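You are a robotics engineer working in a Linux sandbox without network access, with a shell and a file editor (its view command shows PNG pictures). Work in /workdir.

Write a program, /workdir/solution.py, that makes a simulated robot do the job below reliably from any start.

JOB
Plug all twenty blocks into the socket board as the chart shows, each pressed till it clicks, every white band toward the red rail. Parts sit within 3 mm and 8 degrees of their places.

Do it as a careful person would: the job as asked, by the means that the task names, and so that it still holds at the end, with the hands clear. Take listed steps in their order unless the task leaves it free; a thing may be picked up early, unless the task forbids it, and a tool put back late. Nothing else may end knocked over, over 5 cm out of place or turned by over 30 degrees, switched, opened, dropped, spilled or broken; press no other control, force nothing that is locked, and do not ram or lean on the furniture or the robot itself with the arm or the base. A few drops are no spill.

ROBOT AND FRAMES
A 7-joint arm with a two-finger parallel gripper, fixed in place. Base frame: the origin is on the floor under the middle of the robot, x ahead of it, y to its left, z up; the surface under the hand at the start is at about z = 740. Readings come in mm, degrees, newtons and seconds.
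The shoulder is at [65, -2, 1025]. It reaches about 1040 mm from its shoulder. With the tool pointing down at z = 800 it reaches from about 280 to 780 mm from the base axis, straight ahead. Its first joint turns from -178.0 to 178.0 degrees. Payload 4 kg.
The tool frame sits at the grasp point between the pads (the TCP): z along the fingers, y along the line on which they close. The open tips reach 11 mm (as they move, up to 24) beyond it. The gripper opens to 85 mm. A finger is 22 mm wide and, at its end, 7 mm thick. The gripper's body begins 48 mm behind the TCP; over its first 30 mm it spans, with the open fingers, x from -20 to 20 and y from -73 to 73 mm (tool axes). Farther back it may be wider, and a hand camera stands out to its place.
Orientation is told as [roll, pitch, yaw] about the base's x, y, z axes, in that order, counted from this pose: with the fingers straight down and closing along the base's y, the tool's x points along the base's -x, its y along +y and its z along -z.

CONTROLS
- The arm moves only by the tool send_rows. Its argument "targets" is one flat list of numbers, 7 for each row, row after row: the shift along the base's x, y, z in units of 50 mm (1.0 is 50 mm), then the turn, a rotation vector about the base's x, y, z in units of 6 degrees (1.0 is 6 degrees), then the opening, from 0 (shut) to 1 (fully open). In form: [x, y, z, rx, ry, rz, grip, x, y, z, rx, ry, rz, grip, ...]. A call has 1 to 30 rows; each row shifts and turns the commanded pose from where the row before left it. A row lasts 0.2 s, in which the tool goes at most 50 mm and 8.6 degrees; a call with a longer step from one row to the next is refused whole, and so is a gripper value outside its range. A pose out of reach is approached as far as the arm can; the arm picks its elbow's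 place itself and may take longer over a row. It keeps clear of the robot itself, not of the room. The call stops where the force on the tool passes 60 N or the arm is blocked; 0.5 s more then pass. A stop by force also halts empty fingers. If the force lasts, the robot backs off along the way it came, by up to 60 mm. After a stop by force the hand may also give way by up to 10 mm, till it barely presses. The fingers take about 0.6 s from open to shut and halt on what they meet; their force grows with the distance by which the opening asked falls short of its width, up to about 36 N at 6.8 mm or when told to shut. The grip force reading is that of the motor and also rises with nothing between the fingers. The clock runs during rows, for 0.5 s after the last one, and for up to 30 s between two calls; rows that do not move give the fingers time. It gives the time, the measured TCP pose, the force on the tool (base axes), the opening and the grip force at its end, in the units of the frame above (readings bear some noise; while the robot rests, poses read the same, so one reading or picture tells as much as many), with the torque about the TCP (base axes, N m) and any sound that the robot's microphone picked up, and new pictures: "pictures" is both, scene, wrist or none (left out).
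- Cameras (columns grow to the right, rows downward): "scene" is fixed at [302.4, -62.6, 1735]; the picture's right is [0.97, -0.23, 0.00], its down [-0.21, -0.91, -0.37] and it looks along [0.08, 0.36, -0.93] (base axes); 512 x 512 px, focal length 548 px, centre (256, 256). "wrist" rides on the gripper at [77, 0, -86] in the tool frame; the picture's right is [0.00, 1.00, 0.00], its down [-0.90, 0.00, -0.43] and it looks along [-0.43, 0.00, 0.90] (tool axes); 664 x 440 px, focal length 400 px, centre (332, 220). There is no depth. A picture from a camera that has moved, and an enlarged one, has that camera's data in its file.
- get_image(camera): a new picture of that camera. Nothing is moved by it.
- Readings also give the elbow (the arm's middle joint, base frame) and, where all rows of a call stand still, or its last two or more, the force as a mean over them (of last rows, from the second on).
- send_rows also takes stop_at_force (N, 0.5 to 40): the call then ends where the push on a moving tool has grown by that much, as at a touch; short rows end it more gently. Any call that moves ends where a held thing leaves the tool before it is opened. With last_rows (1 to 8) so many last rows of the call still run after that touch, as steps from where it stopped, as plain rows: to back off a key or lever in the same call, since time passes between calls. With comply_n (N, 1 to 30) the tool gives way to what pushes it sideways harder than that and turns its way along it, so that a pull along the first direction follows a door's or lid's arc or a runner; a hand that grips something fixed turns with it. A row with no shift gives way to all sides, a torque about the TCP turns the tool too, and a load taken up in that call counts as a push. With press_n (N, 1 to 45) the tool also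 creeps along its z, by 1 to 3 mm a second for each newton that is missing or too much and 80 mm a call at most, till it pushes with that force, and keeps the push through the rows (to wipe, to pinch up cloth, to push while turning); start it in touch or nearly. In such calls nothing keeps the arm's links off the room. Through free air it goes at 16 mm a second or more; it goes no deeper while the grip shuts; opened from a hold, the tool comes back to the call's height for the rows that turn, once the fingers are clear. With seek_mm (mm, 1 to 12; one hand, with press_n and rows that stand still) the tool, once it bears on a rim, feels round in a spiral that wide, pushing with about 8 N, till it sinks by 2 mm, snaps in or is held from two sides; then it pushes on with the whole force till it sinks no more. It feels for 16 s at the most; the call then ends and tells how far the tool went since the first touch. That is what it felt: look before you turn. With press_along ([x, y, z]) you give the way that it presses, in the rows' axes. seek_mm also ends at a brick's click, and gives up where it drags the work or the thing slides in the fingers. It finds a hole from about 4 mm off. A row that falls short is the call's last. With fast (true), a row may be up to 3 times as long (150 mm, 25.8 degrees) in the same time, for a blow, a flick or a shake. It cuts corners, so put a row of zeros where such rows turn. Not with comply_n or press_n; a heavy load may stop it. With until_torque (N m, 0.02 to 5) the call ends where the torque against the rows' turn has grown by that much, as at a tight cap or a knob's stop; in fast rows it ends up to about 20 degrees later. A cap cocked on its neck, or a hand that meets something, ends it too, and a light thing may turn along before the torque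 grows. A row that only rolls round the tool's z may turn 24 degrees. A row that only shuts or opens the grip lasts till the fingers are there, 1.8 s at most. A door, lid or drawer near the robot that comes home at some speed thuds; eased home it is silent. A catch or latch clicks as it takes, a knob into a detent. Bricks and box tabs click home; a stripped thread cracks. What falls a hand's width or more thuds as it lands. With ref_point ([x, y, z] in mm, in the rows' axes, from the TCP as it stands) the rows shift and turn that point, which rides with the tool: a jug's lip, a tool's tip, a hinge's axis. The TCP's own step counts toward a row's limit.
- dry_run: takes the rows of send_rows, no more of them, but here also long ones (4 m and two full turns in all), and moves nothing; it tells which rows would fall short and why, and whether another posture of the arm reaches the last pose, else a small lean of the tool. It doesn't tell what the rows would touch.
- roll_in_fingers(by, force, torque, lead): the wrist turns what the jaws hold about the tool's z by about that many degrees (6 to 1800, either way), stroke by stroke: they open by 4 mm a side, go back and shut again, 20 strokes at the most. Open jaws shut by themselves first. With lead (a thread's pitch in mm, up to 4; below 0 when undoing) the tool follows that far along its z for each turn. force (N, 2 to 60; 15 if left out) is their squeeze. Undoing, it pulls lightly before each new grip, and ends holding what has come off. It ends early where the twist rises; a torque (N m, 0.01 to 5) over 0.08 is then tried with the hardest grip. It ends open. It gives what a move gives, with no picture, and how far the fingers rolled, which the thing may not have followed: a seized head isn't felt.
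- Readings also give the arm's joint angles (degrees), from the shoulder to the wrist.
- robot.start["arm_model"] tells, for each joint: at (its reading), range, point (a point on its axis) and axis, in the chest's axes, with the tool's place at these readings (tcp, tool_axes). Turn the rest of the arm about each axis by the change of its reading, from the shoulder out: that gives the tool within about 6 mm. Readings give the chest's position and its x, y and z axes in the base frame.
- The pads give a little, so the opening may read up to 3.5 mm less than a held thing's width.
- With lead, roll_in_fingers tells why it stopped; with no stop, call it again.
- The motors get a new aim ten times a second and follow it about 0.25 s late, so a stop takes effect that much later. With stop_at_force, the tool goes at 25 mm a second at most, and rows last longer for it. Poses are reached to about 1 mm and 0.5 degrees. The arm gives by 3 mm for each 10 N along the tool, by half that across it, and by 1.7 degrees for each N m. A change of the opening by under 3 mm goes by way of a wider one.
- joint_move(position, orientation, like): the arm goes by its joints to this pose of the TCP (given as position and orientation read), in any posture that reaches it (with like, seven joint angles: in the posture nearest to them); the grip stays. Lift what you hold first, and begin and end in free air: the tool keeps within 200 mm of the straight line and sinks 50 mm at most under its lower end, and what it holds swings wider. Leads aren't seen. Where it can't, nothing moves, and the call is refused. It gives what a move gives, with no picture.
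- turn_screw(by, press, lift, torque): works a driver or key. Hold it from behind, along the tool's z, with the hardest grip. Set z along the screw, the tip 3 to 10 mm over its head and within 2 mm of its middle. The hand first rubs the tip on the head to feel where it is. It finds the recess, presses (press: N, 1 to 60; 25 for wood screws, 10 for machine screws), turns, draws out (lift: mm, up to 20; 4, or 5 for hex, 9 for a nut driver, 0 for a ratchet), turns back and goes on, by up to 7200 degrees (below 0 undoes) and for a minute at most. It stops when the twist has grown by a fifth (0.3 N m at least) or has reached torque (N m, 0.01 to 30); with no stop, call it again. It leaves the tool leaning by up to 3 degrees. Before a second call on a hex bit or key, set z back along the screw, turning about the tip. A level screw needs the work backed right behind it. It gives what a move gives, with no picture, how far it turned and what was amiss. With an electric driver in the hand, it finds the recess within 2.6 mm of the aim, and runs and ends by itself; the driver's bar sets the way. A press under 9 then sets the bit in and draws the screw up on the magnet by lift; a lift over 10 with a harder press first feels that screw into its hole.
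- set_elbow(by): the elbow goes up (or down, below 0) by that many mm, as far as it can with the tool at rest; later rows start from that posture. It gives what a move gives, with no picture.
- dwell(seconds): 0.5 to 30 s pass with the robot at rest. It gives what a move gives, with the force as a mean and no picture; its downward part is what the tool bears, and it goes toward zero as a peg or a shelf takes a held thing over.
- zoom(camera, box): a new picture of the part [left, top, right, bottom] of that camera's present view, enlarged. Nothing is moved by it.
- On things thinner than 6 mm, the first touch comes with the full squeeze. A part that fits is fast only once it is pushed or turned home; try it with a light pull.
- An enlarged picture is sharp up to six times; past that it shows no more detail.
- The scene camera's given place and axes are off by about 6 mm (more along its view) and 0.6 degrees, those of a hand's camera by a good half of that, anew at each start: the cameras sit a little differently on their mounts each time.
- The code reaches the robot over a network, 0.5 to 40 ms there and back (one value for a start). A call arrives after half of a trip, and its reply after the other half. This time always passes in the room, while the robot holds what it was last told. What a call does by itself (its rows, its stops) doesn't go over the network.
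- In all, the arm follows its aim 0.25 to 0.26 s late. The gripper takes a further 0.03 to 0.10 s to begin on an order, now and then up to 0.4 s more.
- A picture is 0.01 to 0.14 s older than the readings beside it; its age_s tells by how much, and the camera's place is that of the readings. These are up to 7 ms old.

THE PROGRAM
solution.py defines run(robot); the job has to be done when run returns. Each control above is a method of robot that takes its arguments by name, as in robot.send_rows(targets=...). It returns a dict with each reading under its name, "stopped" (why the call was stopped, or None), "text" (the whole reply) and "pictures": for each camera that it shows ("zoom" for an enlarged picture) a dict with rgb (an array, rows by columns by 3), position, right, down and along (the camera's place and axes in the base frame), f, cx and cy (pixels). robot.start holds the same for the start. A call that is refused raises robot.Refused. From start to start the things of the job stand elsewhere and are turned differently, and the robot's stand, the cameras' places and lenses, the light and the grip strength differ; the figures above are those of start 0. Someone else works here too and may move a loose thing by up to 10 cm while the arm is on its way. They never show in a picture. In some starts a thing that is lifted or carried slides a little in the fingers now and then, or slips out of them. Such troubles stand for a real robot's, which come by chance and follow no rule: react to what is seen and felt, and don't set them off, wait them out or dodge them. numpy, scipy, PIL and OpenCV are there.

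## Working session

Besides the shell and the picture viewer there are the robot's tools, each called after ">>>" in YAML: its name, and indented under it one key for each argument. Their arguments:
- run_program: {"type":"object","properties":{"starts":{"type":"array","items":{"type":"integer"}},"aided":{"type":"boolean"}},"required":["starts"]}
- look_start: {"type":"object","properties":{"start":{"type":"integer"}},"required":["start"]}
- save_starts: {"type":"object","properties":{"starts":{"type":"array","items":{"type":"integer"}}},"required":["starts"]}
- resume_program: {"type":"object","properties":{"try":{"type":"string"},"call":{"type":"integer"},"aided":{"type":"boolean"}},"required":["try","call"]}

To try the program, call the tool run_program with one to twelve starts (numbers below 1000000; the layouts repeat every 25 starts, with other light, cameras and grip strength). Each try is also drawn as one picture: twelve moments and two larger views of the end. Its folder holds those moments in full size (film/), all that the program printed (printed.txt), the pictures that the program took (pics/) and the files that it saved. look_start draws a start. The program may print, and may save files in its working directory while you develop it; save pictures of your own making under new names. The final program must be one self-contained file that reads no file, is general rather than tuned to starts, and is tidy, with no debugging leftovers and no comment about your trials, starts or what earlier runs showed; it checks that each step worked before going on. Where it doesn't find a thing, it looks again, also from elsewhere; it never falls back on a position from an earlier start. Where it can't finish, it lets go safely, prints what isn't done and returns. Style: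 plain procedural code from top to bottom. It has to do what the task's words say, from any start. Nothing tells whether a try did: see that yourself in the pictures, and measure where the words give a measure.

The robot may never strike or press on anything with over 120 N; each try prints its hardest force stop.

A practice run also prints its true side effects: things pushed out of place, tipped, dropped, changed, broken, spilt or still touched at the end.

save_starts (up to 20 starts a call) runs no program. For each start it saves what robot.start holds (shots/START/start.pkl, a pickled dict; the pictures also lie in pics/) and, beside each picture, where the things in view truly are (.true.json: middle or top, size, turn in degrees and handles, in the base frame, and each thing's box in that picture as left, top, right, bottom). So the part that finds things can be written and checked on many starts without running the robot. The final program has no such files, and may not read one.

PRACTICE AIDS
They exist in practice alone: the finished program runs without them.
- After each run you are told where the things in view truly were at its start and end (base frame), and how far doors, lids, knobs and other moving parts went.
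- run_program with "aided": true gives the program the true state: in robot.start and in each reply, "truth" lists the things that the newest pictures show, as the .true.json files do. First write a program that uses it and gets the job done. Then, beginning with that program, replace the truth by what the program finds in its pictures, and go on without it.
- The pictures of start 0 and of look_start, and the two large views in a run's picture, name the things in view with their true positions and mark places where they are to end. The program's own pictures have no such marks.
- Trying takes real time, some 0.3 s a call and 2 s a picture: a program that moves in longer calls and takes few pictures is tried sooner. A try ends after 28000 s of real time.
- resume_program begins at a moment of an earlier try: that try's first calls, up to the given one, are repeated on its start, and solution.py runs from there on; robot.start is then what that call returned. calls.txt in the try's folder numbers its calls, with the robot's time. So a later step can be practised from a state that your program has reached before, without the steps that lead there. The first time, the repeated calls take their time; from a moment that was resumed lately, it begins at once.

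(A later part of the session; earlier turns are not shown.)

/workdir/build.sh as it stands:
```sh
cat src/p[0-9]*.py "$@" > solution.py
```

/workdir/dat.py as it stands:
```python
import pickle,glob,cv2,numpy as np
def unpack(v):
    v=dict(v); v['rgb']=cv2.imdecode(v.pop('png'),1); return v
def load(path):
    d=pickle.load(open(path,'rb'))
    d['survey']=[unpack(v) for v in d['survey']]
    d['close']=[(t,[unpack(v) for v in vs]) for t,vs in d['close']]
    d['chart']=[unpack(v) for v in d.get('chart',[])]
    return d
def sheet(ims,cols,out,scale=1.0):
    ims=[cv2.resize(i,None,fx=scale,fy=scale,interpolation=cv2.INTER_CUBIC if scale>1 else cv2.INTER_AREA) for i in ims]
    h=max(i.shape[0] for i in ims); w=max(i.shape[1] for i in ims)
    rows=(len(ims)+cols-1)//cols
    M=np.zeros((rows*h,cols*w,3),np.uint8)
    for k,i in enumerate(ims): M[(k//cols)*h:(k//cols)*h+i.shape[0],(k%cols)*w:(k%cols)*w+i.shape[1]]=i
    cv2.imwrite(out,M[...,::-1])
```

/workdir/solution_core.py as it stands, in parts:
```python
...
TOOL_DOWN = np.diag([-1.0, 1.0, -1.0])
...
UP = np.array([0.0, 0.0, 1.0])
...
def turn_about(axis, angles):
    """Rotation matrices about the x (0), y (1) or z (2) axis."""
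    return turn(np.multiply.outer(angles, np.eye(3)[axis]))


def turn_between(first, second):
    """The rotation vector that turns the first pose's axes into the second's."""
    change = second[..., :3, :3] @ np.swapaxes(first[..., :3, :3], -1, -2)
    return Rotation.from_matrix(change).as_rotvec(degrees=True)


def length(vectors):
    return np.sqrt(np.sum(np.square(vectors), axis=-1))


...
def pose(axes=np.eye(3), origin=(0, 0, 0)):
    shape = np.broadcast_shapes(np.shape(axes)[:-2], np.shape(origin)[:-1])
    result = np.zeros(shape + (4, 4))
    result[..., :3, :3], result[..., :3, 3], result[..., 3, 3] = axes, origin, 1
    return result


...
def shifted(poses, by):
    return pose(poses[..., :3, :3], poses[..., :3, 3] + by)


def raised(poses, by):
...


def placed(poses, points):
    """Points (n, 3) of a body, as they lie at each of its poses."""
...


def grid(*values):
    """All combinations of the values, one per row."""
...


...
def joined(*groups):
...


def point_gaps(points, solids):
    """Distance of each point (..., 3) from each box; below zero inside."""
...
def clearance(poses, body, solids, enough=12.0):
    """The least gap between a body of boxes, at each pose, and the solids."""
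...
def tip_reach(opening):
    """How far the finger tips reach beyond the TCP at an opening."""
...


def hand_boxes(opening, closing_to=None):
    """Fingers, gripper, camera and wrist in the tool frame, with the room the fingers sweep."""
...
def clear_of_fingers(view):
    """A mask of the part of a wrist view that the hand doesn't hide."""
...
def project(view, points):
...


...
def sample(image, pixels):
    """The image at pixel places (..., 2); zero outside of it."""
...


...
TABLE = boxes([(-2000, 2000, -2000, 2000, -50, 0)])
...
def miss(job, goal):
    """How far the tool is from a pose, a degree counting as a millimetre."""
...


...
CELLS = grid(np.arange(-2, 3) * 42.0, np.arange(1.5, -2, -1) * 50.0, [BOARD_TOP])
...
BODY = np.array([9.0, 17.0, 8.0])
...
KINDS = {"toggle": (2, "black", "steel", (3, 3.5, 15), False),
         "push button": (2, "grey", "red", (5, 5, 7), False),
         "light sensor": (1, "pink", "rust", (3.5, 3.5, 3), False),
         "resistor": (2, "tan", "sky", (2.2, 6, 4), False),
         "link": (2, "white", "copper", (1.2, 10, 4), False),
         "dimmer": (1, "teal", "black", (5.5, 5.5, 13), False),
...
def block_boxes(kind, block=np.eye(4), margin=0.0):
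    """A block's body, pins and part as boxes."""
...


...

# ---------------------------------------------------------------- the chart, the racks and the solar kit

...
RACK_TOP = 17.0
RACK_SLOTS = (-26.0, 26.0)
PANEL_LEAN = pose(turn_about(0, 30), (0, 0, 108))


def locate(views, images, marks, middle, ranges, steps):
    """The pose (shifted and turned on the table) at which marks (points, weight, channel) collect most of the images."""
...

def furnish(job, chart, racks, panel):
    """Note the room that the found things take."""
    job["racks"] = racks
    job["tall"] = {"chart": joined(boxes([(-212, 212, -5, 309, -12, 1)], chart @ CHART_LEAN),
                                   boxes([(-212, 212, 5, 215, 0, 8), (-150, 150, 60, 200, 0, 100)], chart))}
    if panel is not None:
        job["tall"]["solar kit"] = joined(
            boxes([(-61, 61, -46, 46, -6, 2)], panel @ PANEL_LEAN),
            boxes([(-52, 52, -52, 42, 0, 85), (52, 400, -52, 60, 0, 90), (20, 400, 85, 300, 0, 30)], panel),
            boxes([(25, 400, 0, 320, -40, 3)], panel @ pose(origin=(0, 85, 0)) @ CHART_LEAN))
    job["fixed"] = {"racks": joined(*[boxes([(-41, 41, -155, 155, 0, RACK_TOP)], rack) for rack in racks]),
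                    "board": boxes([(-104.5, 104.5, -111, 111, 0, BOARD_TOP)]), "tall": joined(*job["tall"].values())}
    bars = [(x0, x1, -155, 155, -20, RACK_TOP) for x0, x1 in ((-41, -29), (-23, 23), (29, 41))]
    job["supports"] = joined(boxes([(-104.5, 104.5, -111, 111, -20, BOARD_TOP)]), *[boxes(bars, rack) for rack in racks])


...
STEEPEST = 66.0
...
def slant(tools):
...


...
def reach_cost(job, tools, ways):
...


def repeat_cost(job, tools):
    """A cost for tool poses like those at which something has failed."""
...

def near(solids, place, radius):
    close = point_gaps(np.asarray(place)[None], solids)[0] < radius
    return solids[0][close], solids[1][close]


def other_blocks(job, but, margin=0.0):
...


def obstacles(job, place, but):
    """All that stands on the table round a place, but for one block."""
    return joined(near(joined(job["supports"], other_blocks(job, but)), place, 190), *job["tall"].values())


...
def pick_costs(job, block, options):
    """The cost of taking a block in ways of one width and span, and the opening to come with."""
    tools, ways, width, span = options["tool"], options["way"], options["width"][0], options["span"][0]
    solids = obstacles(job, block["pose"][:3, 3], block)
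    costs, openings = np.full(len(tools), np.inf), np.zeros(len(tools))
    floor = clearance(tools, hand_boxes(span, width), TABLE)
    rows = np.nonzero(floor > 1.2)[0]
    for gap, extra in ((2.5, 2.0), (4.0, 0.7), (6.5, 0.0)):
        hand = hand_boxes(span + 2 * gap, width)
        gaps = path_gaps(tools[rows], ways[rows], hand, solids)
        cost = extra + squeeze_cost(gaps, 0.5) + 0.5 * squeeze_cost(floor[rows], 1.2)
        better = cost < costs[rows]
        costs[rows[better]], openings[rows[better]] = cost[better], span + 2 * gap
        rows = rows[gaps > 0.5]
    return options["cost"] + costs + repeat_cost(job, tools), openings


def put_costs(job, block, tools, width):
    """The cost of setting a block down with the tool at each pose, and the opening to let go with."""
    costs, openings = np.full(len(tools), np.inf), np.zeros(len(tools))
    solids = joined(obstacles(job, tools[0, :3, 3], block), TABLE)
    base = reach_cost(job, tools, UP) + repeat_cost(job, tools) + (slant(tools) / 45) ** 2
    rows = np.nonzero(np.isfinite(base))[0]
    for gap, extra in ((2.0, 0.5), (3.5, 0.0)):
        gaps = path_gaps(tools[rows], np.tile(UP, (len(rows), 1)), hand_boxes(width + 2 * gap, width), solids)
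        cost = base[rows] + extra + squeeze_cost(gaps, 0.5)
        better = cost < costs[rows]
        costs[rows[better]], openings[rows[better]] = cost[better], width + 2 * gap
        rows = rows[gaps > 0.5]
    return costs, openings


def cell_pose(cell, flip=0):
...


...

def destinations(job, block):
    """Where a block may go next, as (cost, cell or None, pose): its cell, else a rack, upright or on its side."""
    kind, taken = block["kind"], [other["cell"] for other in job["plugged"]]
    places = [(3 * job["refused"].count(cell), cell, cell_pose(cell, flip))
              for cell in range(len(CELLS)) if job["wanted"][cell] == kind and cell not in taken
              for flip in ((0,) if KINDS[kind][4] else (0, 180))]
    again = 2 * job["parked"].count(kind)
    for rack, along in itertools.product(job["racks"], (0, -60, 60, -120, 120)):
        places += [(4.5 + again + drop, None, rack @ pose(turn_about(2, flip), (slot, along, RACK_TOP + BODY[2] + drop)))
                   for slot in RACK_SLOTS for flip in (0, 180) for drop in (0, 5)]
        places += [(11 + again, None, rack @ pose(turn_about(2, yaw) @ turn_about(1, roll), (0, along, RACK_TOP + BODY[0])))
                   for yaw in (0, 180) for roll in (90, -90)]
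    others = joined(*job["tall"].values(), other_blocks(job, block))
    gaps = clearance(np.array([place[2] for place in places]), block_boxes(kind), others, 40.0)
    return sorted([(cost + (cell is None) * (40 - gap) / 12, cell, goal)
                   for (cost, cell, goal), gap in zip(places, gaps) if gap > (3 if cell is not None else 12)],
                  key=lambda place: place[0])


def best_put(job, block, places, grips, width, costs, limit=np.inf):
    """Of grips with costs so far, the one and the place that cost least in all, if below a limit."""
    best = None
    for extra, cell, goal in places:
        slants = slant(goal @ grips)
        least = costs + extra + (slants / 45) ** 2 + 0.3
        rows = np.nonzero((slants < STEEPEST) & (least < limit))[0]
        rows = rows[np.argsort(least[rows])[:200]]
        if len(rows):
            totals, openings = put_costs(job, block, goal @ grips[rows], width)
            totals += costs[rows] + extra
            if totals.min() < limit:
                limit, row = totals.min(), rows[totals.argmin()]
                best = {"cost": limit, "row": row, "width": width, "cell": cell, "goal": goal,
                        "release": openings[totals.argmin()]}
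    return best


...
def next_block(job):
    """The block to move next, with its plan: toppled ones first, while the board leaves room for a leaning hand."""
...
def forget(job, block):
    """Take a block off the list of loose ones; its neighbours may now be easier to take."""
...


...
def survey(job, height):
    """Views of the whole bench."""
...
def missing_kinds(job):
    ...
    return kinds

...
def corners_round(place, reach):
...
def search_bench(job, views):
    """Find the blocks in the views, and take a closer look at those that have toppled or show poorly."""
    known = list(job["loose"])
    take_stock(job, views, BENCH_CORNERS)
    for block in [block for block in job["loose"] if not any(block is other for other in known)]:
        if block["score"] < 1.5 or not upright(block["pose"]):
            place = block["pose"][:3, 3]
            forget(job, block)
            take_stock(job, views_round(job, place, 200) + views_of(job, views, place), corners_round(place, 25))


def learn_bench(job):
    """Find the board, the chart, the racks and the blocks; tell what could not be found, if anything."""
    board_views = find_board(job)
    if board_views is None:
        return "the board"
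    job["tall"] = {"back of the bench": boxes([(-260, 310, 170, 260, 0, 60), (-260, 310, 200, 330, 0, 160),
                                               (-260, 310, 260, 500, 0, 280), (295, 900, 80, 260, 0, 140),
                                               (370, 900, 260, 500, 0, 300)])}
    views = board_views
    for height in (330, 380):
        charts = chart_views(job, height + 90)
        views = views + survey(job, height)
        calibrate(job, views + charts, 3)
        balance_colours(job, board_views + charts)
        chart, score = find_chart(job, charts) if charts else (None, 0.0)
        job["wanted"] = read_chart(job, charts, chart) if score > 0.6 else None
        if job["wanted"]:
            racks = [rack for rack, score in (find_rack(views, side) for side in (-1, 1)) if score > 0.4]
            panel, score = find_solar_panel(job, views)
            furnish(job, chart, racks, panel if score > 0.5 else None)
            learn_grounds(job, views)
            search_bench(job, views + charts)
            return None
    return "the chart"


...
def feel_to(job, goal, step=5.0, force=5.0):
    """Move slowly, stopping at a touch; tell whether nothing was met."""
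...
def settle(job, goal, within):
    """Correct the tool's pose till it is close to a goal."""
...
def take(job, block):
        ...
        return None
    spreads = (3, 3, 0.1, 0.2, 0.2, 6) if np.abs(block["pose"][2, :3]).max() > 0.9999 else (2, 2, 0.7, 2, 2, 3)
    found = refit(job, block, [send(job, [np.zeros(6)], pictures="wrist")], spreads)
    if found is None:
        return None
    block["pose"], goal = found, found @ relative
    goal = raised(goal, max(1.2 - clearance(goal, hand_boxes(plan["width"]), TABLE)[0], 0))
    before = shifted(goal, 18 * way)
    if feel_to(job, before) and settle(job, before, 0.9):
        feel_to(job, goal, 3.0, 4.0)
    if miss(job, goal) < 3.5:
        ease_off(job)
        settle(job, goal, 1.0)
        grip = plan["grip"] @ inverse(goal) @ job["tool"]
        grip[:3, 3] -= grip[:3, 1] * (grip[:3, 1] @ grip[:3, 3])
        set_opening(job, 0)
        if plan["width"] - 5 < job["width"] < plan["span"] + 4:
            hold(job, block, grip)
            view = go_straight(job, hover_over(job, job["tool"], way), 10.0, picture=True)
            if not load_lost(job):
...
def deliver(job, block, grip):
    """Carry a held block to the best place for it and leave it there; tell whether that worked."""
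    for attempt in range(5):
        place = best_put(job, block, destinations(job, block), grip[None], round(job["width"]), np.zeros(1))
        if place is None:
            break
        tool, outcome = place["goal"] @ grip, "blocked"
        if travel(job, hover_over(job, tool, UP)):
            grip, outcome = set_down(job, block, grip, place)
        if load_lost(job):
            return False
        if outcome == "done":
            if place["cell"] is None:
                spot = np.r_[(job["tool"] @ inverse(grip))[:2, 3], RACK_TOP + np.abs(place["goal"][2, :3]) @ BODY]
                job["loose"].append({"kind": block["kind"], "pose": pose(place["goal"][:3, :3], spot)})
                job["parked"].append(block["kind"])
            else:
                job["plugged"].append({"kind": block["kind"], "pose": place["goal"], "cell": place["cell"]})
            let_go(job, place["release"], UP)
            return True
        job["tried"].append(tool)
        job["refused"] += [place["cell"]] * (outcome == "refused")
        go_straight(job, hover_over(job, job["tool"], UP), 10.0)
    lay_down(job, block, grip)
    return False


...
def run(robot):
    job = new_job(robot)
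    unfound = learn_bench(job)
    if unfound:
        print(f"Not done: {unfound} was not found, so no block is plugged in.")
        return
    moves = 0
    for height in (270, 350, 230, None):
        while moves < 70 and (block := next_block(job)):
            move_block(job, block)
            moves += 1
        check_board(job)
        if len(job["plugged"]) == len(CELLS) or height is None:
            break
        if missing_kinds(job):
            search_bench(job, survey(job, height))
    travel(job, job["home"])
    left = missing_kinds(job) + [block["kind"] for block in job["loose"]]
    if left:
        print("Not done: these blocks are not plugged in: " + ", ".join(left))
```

View /workdir/v/m.png

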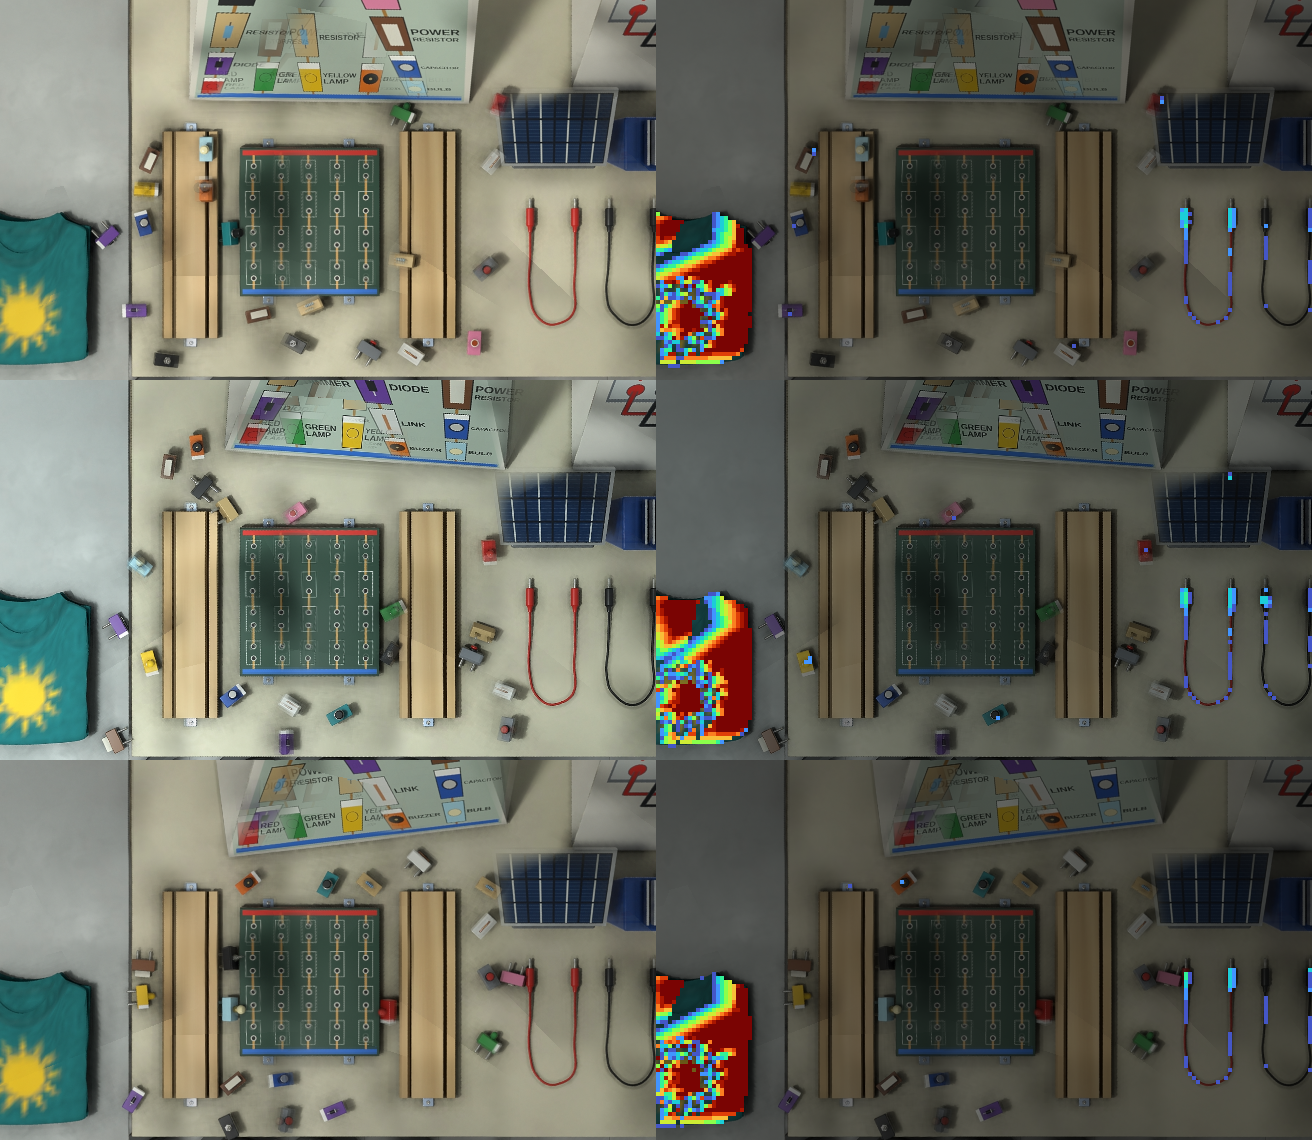

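```bash
cd /workdir; cp -r src src_018; python - <<'EOF'
import re
def sub(path, old, new):
    s=open(path).read(); assert s.count(old)==1,(path,old,s.count(old)); open(path,'w').write(s.replace(old,new))
# clutter map
sub('src/p5_room.py','''def furnish(job''','''def learn_clutter(job, views):
    """Map the height of the other things on the table: of all that looks coloured or dark from every side."""
    places = grid(*CLUTTER_SPANS)
    odd, seen = np.zeros((2, len(places)))
    for view in views:
        red, green, blue = logs = np.moveaxis(np.log(view["rgb"] * job["gain"] + 12, dtype=np.float32), 2, 0)
        mask = np.float32((np.hypot(red - green, (red + green) / 2 - blue - 0.05) > 0.25) | (logs.max(0) < 4.15))
        pixels = project(view, places)
        clear = sample(view["clear"], pixels) > 250
        seen += clear
        odd += clear * sample(cv2.morphologyEx(mask, cv2.MORPH_CLOSE, np.ones((5, 5))), pixels)
    solid, known = (seen >= 2) & (odd > 0.9 * seen), np.zeros(len(places), bool)
    known[solid] = point_gaps(places[solid], joined(*job["fixed"].values(), other_blocks(job, None))).min(1) < 4
    solid, known = (cells.reshape([len(span) for span in CLUTTER_SPANS]) for cells in (solid, known))
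    job["clutter"] = np.float32(CLUTTER_STEP * solid.cumprod(2).sum(2) * ~known.any(2))


def furnish(job''')
sub('src/p5_room.py','''PANEL_LEAN = pose(turn_about(0, 30), (0, 0, 108))
''','''PANEL_LEAN = pose(turn_about(0, 30), (0, 0, 108))
CLUTTER_STEP = 6.0
CLUTTER_SPANS = [np.arange(low, high, CLUTTER_STEP) for low, high in ((-460, 520), (-234, 330), (3, 48))]
''')
sub('src/p5_room.py','the chart, the racks and the solar kit','the chart, the racks and other things')
sub('src/p7_look.py','''corners_round(place, 25))
''','''corners_round(place, 25))
    learn_clutter(job, views)
''')
sub('src/p7_look.py','''            search_bench(job, views + charts)
''','''            search_bench(job, views + charts)
            if missing_kinds(job):
                search_bench(job, survey(job, 270))
''')
sub('src/p8_work.py','(270, 350, 230, None)','(280, 350, 230, None)')
# costs
sub('src/p6_plan.py','''def near(solids, place, radius):
    close = point_gaps(np.asarray(place)[None], solids)[0] < radius
''','''def clutter_cost(job, tools, opening):
    """A cost that grows with how far the hand may dip into the other things on the table."""
    frames, halves = hand_boxes(opening)
    points = placed(tools, placed(frames, grid(*[(-1, 0, 1)] * 3) * halves[:, None]).reshape(-1, 3))
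    cells = (points[..., 1::-1] - (CLUTTER_SPANS[1][0], CLUTTER_SPANS[0][0])) / CLUTTER_STEP
    heights = sample(maximum_filter(job["clutter"], 3), cells)
    return 2 * np.log1p(np.maximum(heights - points[..., 2], 0).sum(1) / 15)


def near(solids, places, radius):
    close = point_gaps(np.reshape(places, (-1, 3)), solids).min(0) < radius
''')
sub('src/p6_plan.py','''def obstacles(job, place, but):
    """All that stands on the table round a place, but for one block."""
    return joined(near(joined(job["supports"], other_blocks(job, but)), place, 190), *job["tall"].values())
''','''def obstacles(job, places, but):
    """All that stands on the table round some places, but for one block."""
    return joined(near(joined(job["supports"], other_blocks(job, but)), places, 190), *job["tall"].values())
''')
sub('src/p6_plan.py','''    return options["cost"] + costs + repeat_cost(job, tools), openings
''','''    return options["cost"] + costs + repeat_cost(job, tools) + clutter_cost(job, tools, span + 13), openings
''')
sub('src/p6_plan.py','''    solids = joined(obstacles(job, tools[0, :3, 3], block), TABLE)
    base = reach_cost(job, tools, UP) + repeat_cost(job, tools) + (slant(tools) / 45) ** 2
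    rows = np.nonzero(np.isfinite(base))[0]
''','''    solids = joined(obstacles(job, tools[:, :3, 3], block), TABLE)
    base = reach_cost(job, tools, UP) + repeat_cost(job, tools) + clutter_cost(job, tools, width) + (slant(tools) / 45) ** 2
    rows = np.nonzero(np.isfinite(base) & (slant(tools) < STEEPEST))[0]
''')
s=open('src/p6_plan.py').read()
a=s.index('def destinations'); b=s.index('def best_put')
s=s[:a]+'''def free_cells(job, block):
    """The cells that a block may go into, as (cost, cell, pose)."""
    kind, taken = block["kind"], [other["cell"] for other in job["plugged"]]
    others = other_blocks(job, block)
    return [(3 * job["refused"].count(cell), cell, cell_pose(cell, flip))
            for cell in range(len(CELLS)) if job["wanted"][cell] == kind and cell not in taken
            for flip in ((0,) if KINDS[kind][4] else (0, 180))
            if clearance(cell_pose(cell, flip), block_boxes(kind), others)[0] > 3]


def rack_places(job, block, stands):
    """Free places on the racks, as (cost, None, pose), for a block in some stands across a rack.

    A place costs more each time that kind of block was parked, most of all if on the same rack and facing the same way.
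    """
    goals = np.reshape([rack @ shifted(stand, (0, along, 0))
                        for rack in job["racks"] for along in (0, -60, 60, -120, 120) for stand in stands], (-1, 4, 4))
    gaps = clearance(goals, block_boxes(block["kind"]), joined(*job["tall"].values(), other_blocks(job, block)), 40.0)
    costs = 4.5 + (40 - gaps) / 12
    for kind, before in job["parked"]:
        if kind == block["kind"]:
            costs += 2 + 4 * (goals[:, 0, 3] * before[0, 3] > 0) * (goals[:, :3, 2] @ before[:3, 2] > 0.7)
    return [(cost, None, goal) for cost, goal, gap in zip(costs, goals, gaps) if gap > 12]


def righting_costs(job, block, lying, standing):
    """For each place where a block lies on its side, the cost of going on from there to one where it stands."""
    leans = grid((-60, -45, -30, 30, 45, 60), (0, 180))
    axes = turn_about(1, leans[:, 0]) @ turn_about(2, leans[:, 1]) @ TOOL_DOWN
    grips = pose(axes, axes[:, :, 2] * (3 - tip_reach(2 * BODY[1])))
    tools = np.array([goal @ grips for _, _, goal in lying + standing])
    costs = put_costs(job, block, tools.reshape(-1, 4, 4), 2 * BODY[1])[0].reshape(-1, len(grips))
    onward = np.min(costs[len(lying):] + np.reshape([place[0] for place in standing], (-1, 1)), 0, initial=np.inf)
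    return np.minimum((costs[:len(lying)] + onward).min(1), 20)


def destinations(job, block):
    """Where a block may go next, as (cost, cell or None, pose): its cell, else a rack, upright or on its side."""
    places = free_cells(job, block) + rack_places(job, block, [
        pose(turn_about(2, flip), (slot, 0, RACK_TOP + BODY[2])) for slot in RACK_SLOTS for flip in (0, 180)])
    lying = rack_places(job, block, [pose(turn_about(2, yaw) @ turn_about(1, roll), (0, 0, RACK_TOP + BODY[0]))
                                     for yaw in (0, 180) for roll in (90, -90)])
    onward = righting_costs(job, block, lying, places) if lying else []
    places += [(cost + 5, None, raised(goal, 5)) for cost, cell, goal in places if cell is None]
    places += [(cost + 4.5 + more, None, goal) for (cost, _, goal), more in zip(lying, onward)]
    return sorted(places, key=lambda place: place[0])


'''+s[b:]
open('src/p6_plan.py','w').write(s)
sub('src/p8_work.py','job["parked"].append(block["kind"])','job["parked"].append((block["kind"], place["goal"]))')
sub('src/p8_work.py','''    if feel_to(job, before) and settle(job, before, 0.9):
        feel_to(job, goal, 3.0, 4.0)
    if miss(job, goal) < 3.5:
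''','''    free = feel_to(job, before) and settle(job, before, 0.9) and feel_to(job, goal, 3.0, 4.0)
    if miss(job, goal) < (7 if free else 3.5):
''')
EOF
cat src/p[0-9]*.py > solution_core.py
cat > g5.py <<'EOF'
from solution_core import *
from dat import *
import time,sys
def state(r,n=1):
    job=pickle.load(open(f'runs/{r}/job.pkl','rb')); job.update(pickle.load(open(f'runs/{r}/state{n:02d}.pkl','rb')))
    for b in job['loose']: b.pop('plan',0)
    job['parked']=[]; job['tried']=[]
    V=load(f'runs/{r}/find01.pkl')['survey']
    for v in V: v['clear']=clear_of_fingers(v)
    learn_clutter(job,V); return job
if __name__=='__main__':
  for r in sys.argv[1:]:
    job=state(r); t0=time.time(); o=[]
    for n in range(45):
        b=next_block(job)
        if b is None: break
        p=b['plan']; tilt=np.degrees(np.arccos(b['pose'][2,2])); forget(job,b)
        tw=length(turn_between(p['tool'],b['pose']@p['grip'])); cc=clutter_cost(job,p['tool'][None],p['span']+13)[0]
        if p['cost']<3.5 and cc==0: o.append(f"{p['cost']:.1f}")
        else: o.append(f"[{b['kind'][:6]} {b['pose'][0,3]:.0f},{b['pose'][1,3]:.0f} t{tilt:.0f} c{p['pick']:.1f}/{p['cost']:.1f}{' CL%.1f'%cc if cc else ''} w{p['width']:.0f}{' TW%.0f'%tw if tw>1 else ''} {slant(p['tool']):.0f}>{slant(p['goal']@p['grip']):.0f} {'cell' if p['cell'] is not None else 'slot' if p['goal'][2,2]>.5 else 'side'}]")
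        if p['cell'] is None: job['loose'].append(dict(kind=b['kind'],pose=p['goal'])); job['parked'].append((b['kind'],p['goal']))
        else: job['plugged'].append(dict(kind=b['kind'],pose=p['goal'],cell=p['cell']))
    print(r,n,'moves',round(time.time()-t0),'s left',[(b['kind'],b['pose'][:3,3].round().tolist()) for b in job['loose']],' '.join(x for x in o if x[0]=='['),flush=True)
EOF
(python g5.py 018_start147 018_start131 > o1.txt 2>&1 &  python g5.py 018_start146 018_start132 > o2.txt 2>&1; wait); cat o1.txt o2.txt
```

```text
018_start147 25 moves 50 s left [] [capaci -12,-222 t90 c4.6/19.2 w34 30>60 slot] [push b 257,157 t0 c1.8/6.4 w34 15>15 cell] [diode -244,156 t0 c1.9/6.7 w34 23>23 cell] [red la 149,-230 t90 c2.3/31.7 w34 15>15 side] [red la -178,-77 t90 c4.7/13.1 w34 37>52 slot] [resist -55,-177 t154 c2.9/32.9 w34 34>30 side] [resist -178,-17 t90 c2.1/33.4 w34 0>0 side] [resist -178,-17 t90 c4.3/9.8 w34 45>45 cell]
018_start131 22 moves 40 s left [] [dimmer -118,-18 t52 c4.3/5.0 w34 37>15 cell] [push b 89,-193 t90 c4.8/7.4 w34 30>60 cell] [green  141,160 t90 c5.4/35.3 w34 38>38 side] [green  -178,-18 t90 c4.5/9.5 w34 60>30 cell] [diode -303,-23 t103 c13.5/19.9 CL7.5 w34 50>52 slot] [red la 284,175 t0 c8.9/13.5 w34 TW10 18>15 cell]
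018_start146 24 moves 53 s left [] [toggle 121,-77 t27 c4.0/4.6 w34 5>22 cell] [diode -286,-37 t90 c4.0/6.7 w34 30>60 cell] [toggle -160,171 t90 c2.5/31.8 w34 0>0 side] [toggle -178,-19 t90 c4.3/9.8 w34 45>45 cell] [resist 260,-46 t154 c2.7/33.5 w34 11>53 side] [resist -178,-19 t90 c4.3/9.8 w34 45>45 cell] [power  -291,-208 t90 c10.5/16.3 CL6.4 w34 38>52 cell] [resist -124,137 t113 c6.2/39.0 w34 29>53 side] [resist -178,-19 t90 c4.3/9.8 w34 45>45 cell] [push b 242,-81 t90 c9.1/38.4 w16 15>15 side] [push b -178,-19 t90 c4.3/9.8 w34 45>45 cell]
018_start132 23 moves 45 s left [] [bulb -118,-41 t53 c3.9/4.6 w34 38>15 cell] [toggle -117,34 t54 c4.8/5.8 w34 31>23 cell] [red la 118,-44 t52 c4.4/6.1 w34 22>30 cell] [green  270,-93 t90 c6.0/9.9 w34 37>52 cell] [light  306,4 t90 c8.5/9.5 CL3.5 w34 60>30 cell] [link 166,180 t90 c2.1/31.4 w34 0>0 side] [link -178,-19 t90 c4.5/9.5 w34 60>30 cell] [yellow -251,-23 t90 c7.5/20.4 w34 37>52 slot] [power  -249,24 t90 c5.9/35.1 w34 0>0 side] [power  -178,-19 t90 c4.3/9.8 w34 45>45 cell]
```

```bash
cd /workdir; python - <<'EOF'
def sub(path, old, new):
    s=open(path).read(); assert s.count(old)==1,(path,old,s.count(old)); open(path,'w').write(s.replace(old,new))
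sub('src/p6_plan.py','''    grips = pose(axes, axes[:, :, 2] * (3 - tip_reach(2 * BODY[1])))
''','''    grips = pose(axes, -3.5 * np.sign(axes[:, :, 2].round(3)) - axes[:, :, 2] * tip_reach(2 * BODY[1]))
''')
EOF
cat src/p[0-9]*.py > solution_core.py
(python g5.py 018_start147 018_start131 > o1.txt 2>&1 &  python g5.py 018_start146 018_start132 > o2.txt 2>&1; wait); cat o1.txt o2.txt
```

```text
018_start147 23 moves 64 s left [] [capaci -12,-222 t90 c2.0/14.2 w34 0>0 side] [red la 149,-230 t90 c2.3/14.9 w34 15>15 side] [capaci -178,-77 t90 c5.1/6.1 w34 60>30 cell] [red la 178,-79 t90 c5.1/6.1 w34 60>30 cell] [resist -55,-177 t154 c2.6/16.3 w34 12>52 side] [resist 178,-79 t90 c5.1/6.1 w34 60>30 cell] [push b 257,157 t0 c1.8/6.4 w34 15>15 cell] [diode -244,156 t0 c1.9/6.7 w34 23>23 cell]
018_start131 22 moves 70 s left [] [dimmer -118,-18 t52 c4.3/5.0 w34 37>15 cell] [push b 89,-193 t90 c4.8/7.4 w34 30>60 cell] [green  141,160 t90 c5.4/22.2 w34 38>38 side] [green  -178,42 t90 c4.9/9.8 w34 60>30 cell] [diode -303,-23 t103 c13.5/19.9 CL7.5 w34 50>52 slot] [red la 284,175 t0 c8.9/13.5 w34 TW10 18>15 cell]
018_start146 24 moves 87 s left [] [toggle 121,-77 t27 c4.0/4.6 w34 5>22 cell] [diode -286,-37 t90 c4.0/6.7 w34 30>60 cell] [toggle -160,171 t90 c2.5/14.7 w34 0>0 side] [toggle -178,-19 t90 c5.1/6.1 w34 60>30 cell] [resist 260,-46 t154 c2.7/16.3 w34 11>53 side] [resist -178,-19 t90 c5.1/6.1 w34 60>30 cell] [resist -124,137 t113 c6.2/25.9 w34 29>53 side] [resist -178,-19 t90 c4.3/9.8 w34 45>45 cell] [power  -291,-208 t90 c10.5/16.3 CL6.4 w34 38>52 cell] [push b 242,-81 t90 c9.1/25.3 w16 15>15 side] [push b -178,-19 t90 c4.3/9.8 w34 45>45 cell]
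018_start132 22 moves 89 s left [] [bulb -118,-41 t53 c3.9/4.6 w34 38>15 cell] [link 166,180 t90 c2.1/14.2 w34 0>0 side] [toggle -117,34 t54 c4.8/5.8 w34 31>23 cell] [link 178,41 t90 c5.1/6.1 w34 60>30 cell] [red la 118,-44 t52 c4.4/6.1 w34 22>30 cell] [green  270,-93 t90 c6.0/9.9 w34 37>52 cell] [light  306,4 t90 c8.5/9.5 CL3.5 w34 60>30 cell] [power  -249,24 t90 c5.9/21.9 w34 0>0 side] [yellow -251,-23 t90 c4.1/10.0 w34 37>52 cell] [power  -178,-79 t90 c4.3/9.8 w34 45>45 cell]
```

```bash
cd /workdir; cat > g6.py <<'EOF'
from g5 import *
import re
for r in ['018_start131','018_start146','018_start138','018_start132']:
    job=state(r); L=open(f'runs/{r}/log.txt').read().split('\nMOVE ')[1:]
    for m in L:
        n=int(m.split()[0]); st=pickle.load(open(f'runs/{r}/state{n:02d}.pkl','rb'))
        xyz=np.array(re.search(r'\[(.*?)\]',m).group(1).split(),float)
        b=min(st['loose'],key=lambda b:length(b['pose'][:3,3]-xyz)); p=b['plan']
        cc=clutter_cost(job,p['tool'][None],p['span']+13)[0]
        frames, halves = hand_boxes(p['span']+13)
        points = placed(p['tool'], placed(frames, grid(*[(-1, 0, 1)] * 3) * halves[:, None]).reshape(-1, 3))
        cells = (points[..., 1::-1] - (CLUTTER_SPANS[1][0], CLUTTER_SPANS[0][0])) / CLUTTER_STEP
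        h=sample(maximum_filter(job["clutter"], 3), cells); inside=h>points[:,2]
        if cc>0 or 'TAKE FAILED' in m: print(r,n,b['kind'],xyz,'slant',round(slant(p['tool'])),'CL',round(cc,1),'n',inside.sum(),'lowest in',points[inside,2].min().round() if inside.any() else '', 'FAILED' if 'TAKE FAILED' in m else 'ok')
EOF
python g6.py
```

```text
018_start131 2 diode [-302.9  -23.1   10.5] slant 2 CL 8.2 n 39 lowest in 10.0 FAILED
018_start131 4 diode [-302.8  -23.1   10.6] slant 5 CL 8.3 n 40 lowest in 9.0 FAILED
018_start131 5 diode [-302.9  -23.1   10.8] slant 25 CL 8.1 n 48 lowest in 8.0 FAILED
018_start131 12 diode [-303.   -23.2   10.8] slant 49 CL 7.5 n 25 lowest in 3.0 FAILED
018_start131 13 diode [-302.7  -22.5    9. ] slant 30 CL 7.8 n 34 lowest in 6.0 FAILED
018_start131 26 diode [-302.6  -22.6    9. ] slant 37 CL 7.8 n 31 lowest in 4.0 ok
018_start146 3 power resistor [-291.3 -208.4    9. ] slant 60 CL 8.5 n 64 lowest in 9.0 FAILED
018_start146 4 power resistor [-291.2 -208.7    9. ] slant 38 CL 7.0 n 43 lowest in 4.0 FAILED
018_start146 14 dimmer [  45.6 -169.7   23. ] slant 8 CL 0.0 n 0 lowest in  FAILED
018_start146 23 power resistor [-291.1 -208.5    9. ] slant 38 CL 7.0 n 42 lowest in 4.0 FAILED
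018_start146 24 power resistor [-291.3 -208.6    9. ] slant 0 CL 0.4 n 2 lowest in 46.0 ok
018_start146 25 power resistor [-178.5  -18.    26. ] slant 52 CL 4.4 n 8 lowest in 12.0 FAILED
018_start138 2 power resistor [-268.4 -183.6    9. ] slant 60 CL 6.1 n 24 lowest in 19.0 FAILED
018_start138 3 power resistor [-268.4 -183.6    9. ] slant 38 CL 2.8 n 6 lowest in 32.0 ok
018_start132 20 light sensor [306.3   4.1   9. ] slant 60 CL 3.9 n 14 lowest in 3.0 FAILED
018_start132 21 light sensor [306.4   4.2   9. ] slant 38 CL 3.7 n 14 lowest in 4.0 ok
```

```bash
cd /workdir; sed -i 's/return 2 \* np.log1p(np.maximum(heights/return 3.5 * np.log1p(np.maximum(heights/' src/p6_plan.py; cat src/p[0-9]*.py > solution_core.py
(python g5.py 018_start138 018_start131 > o1.txt 2>&1 &  python g5.py 018_start146 018_start132 > o2.txt 2>&1; wait); cat o1.txt o2.txt | grep -o "^018[^[]*\|\[[^]]*CL[^]]*\]"
```

```text
018_start138 23 moves 73 s left 
[power  -268,-184 t90 c6.5/13.7 CL2.5 w34 30>60 slot]
018_start131 22 moves 79 s left 
[diode -303,-23 t103 c19.1/25.6 CL13.2 w34 50>52 slot]
018_start146 25 moves 88 s left 
[power  -291,-208 t90 c2.3/14.4 CL0.1 w34 0>0 side]
018_start132 22 moves 97 s left 
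[light  306,4 t90 c10.4/15.3 CL5.3 w34 60>30 cell]
```

```bash
cd /workdir; sh build.sh src/dev.py; python -c "import ast;ast.parse(open('solution.py').read())"
```

```text
(no output)
```

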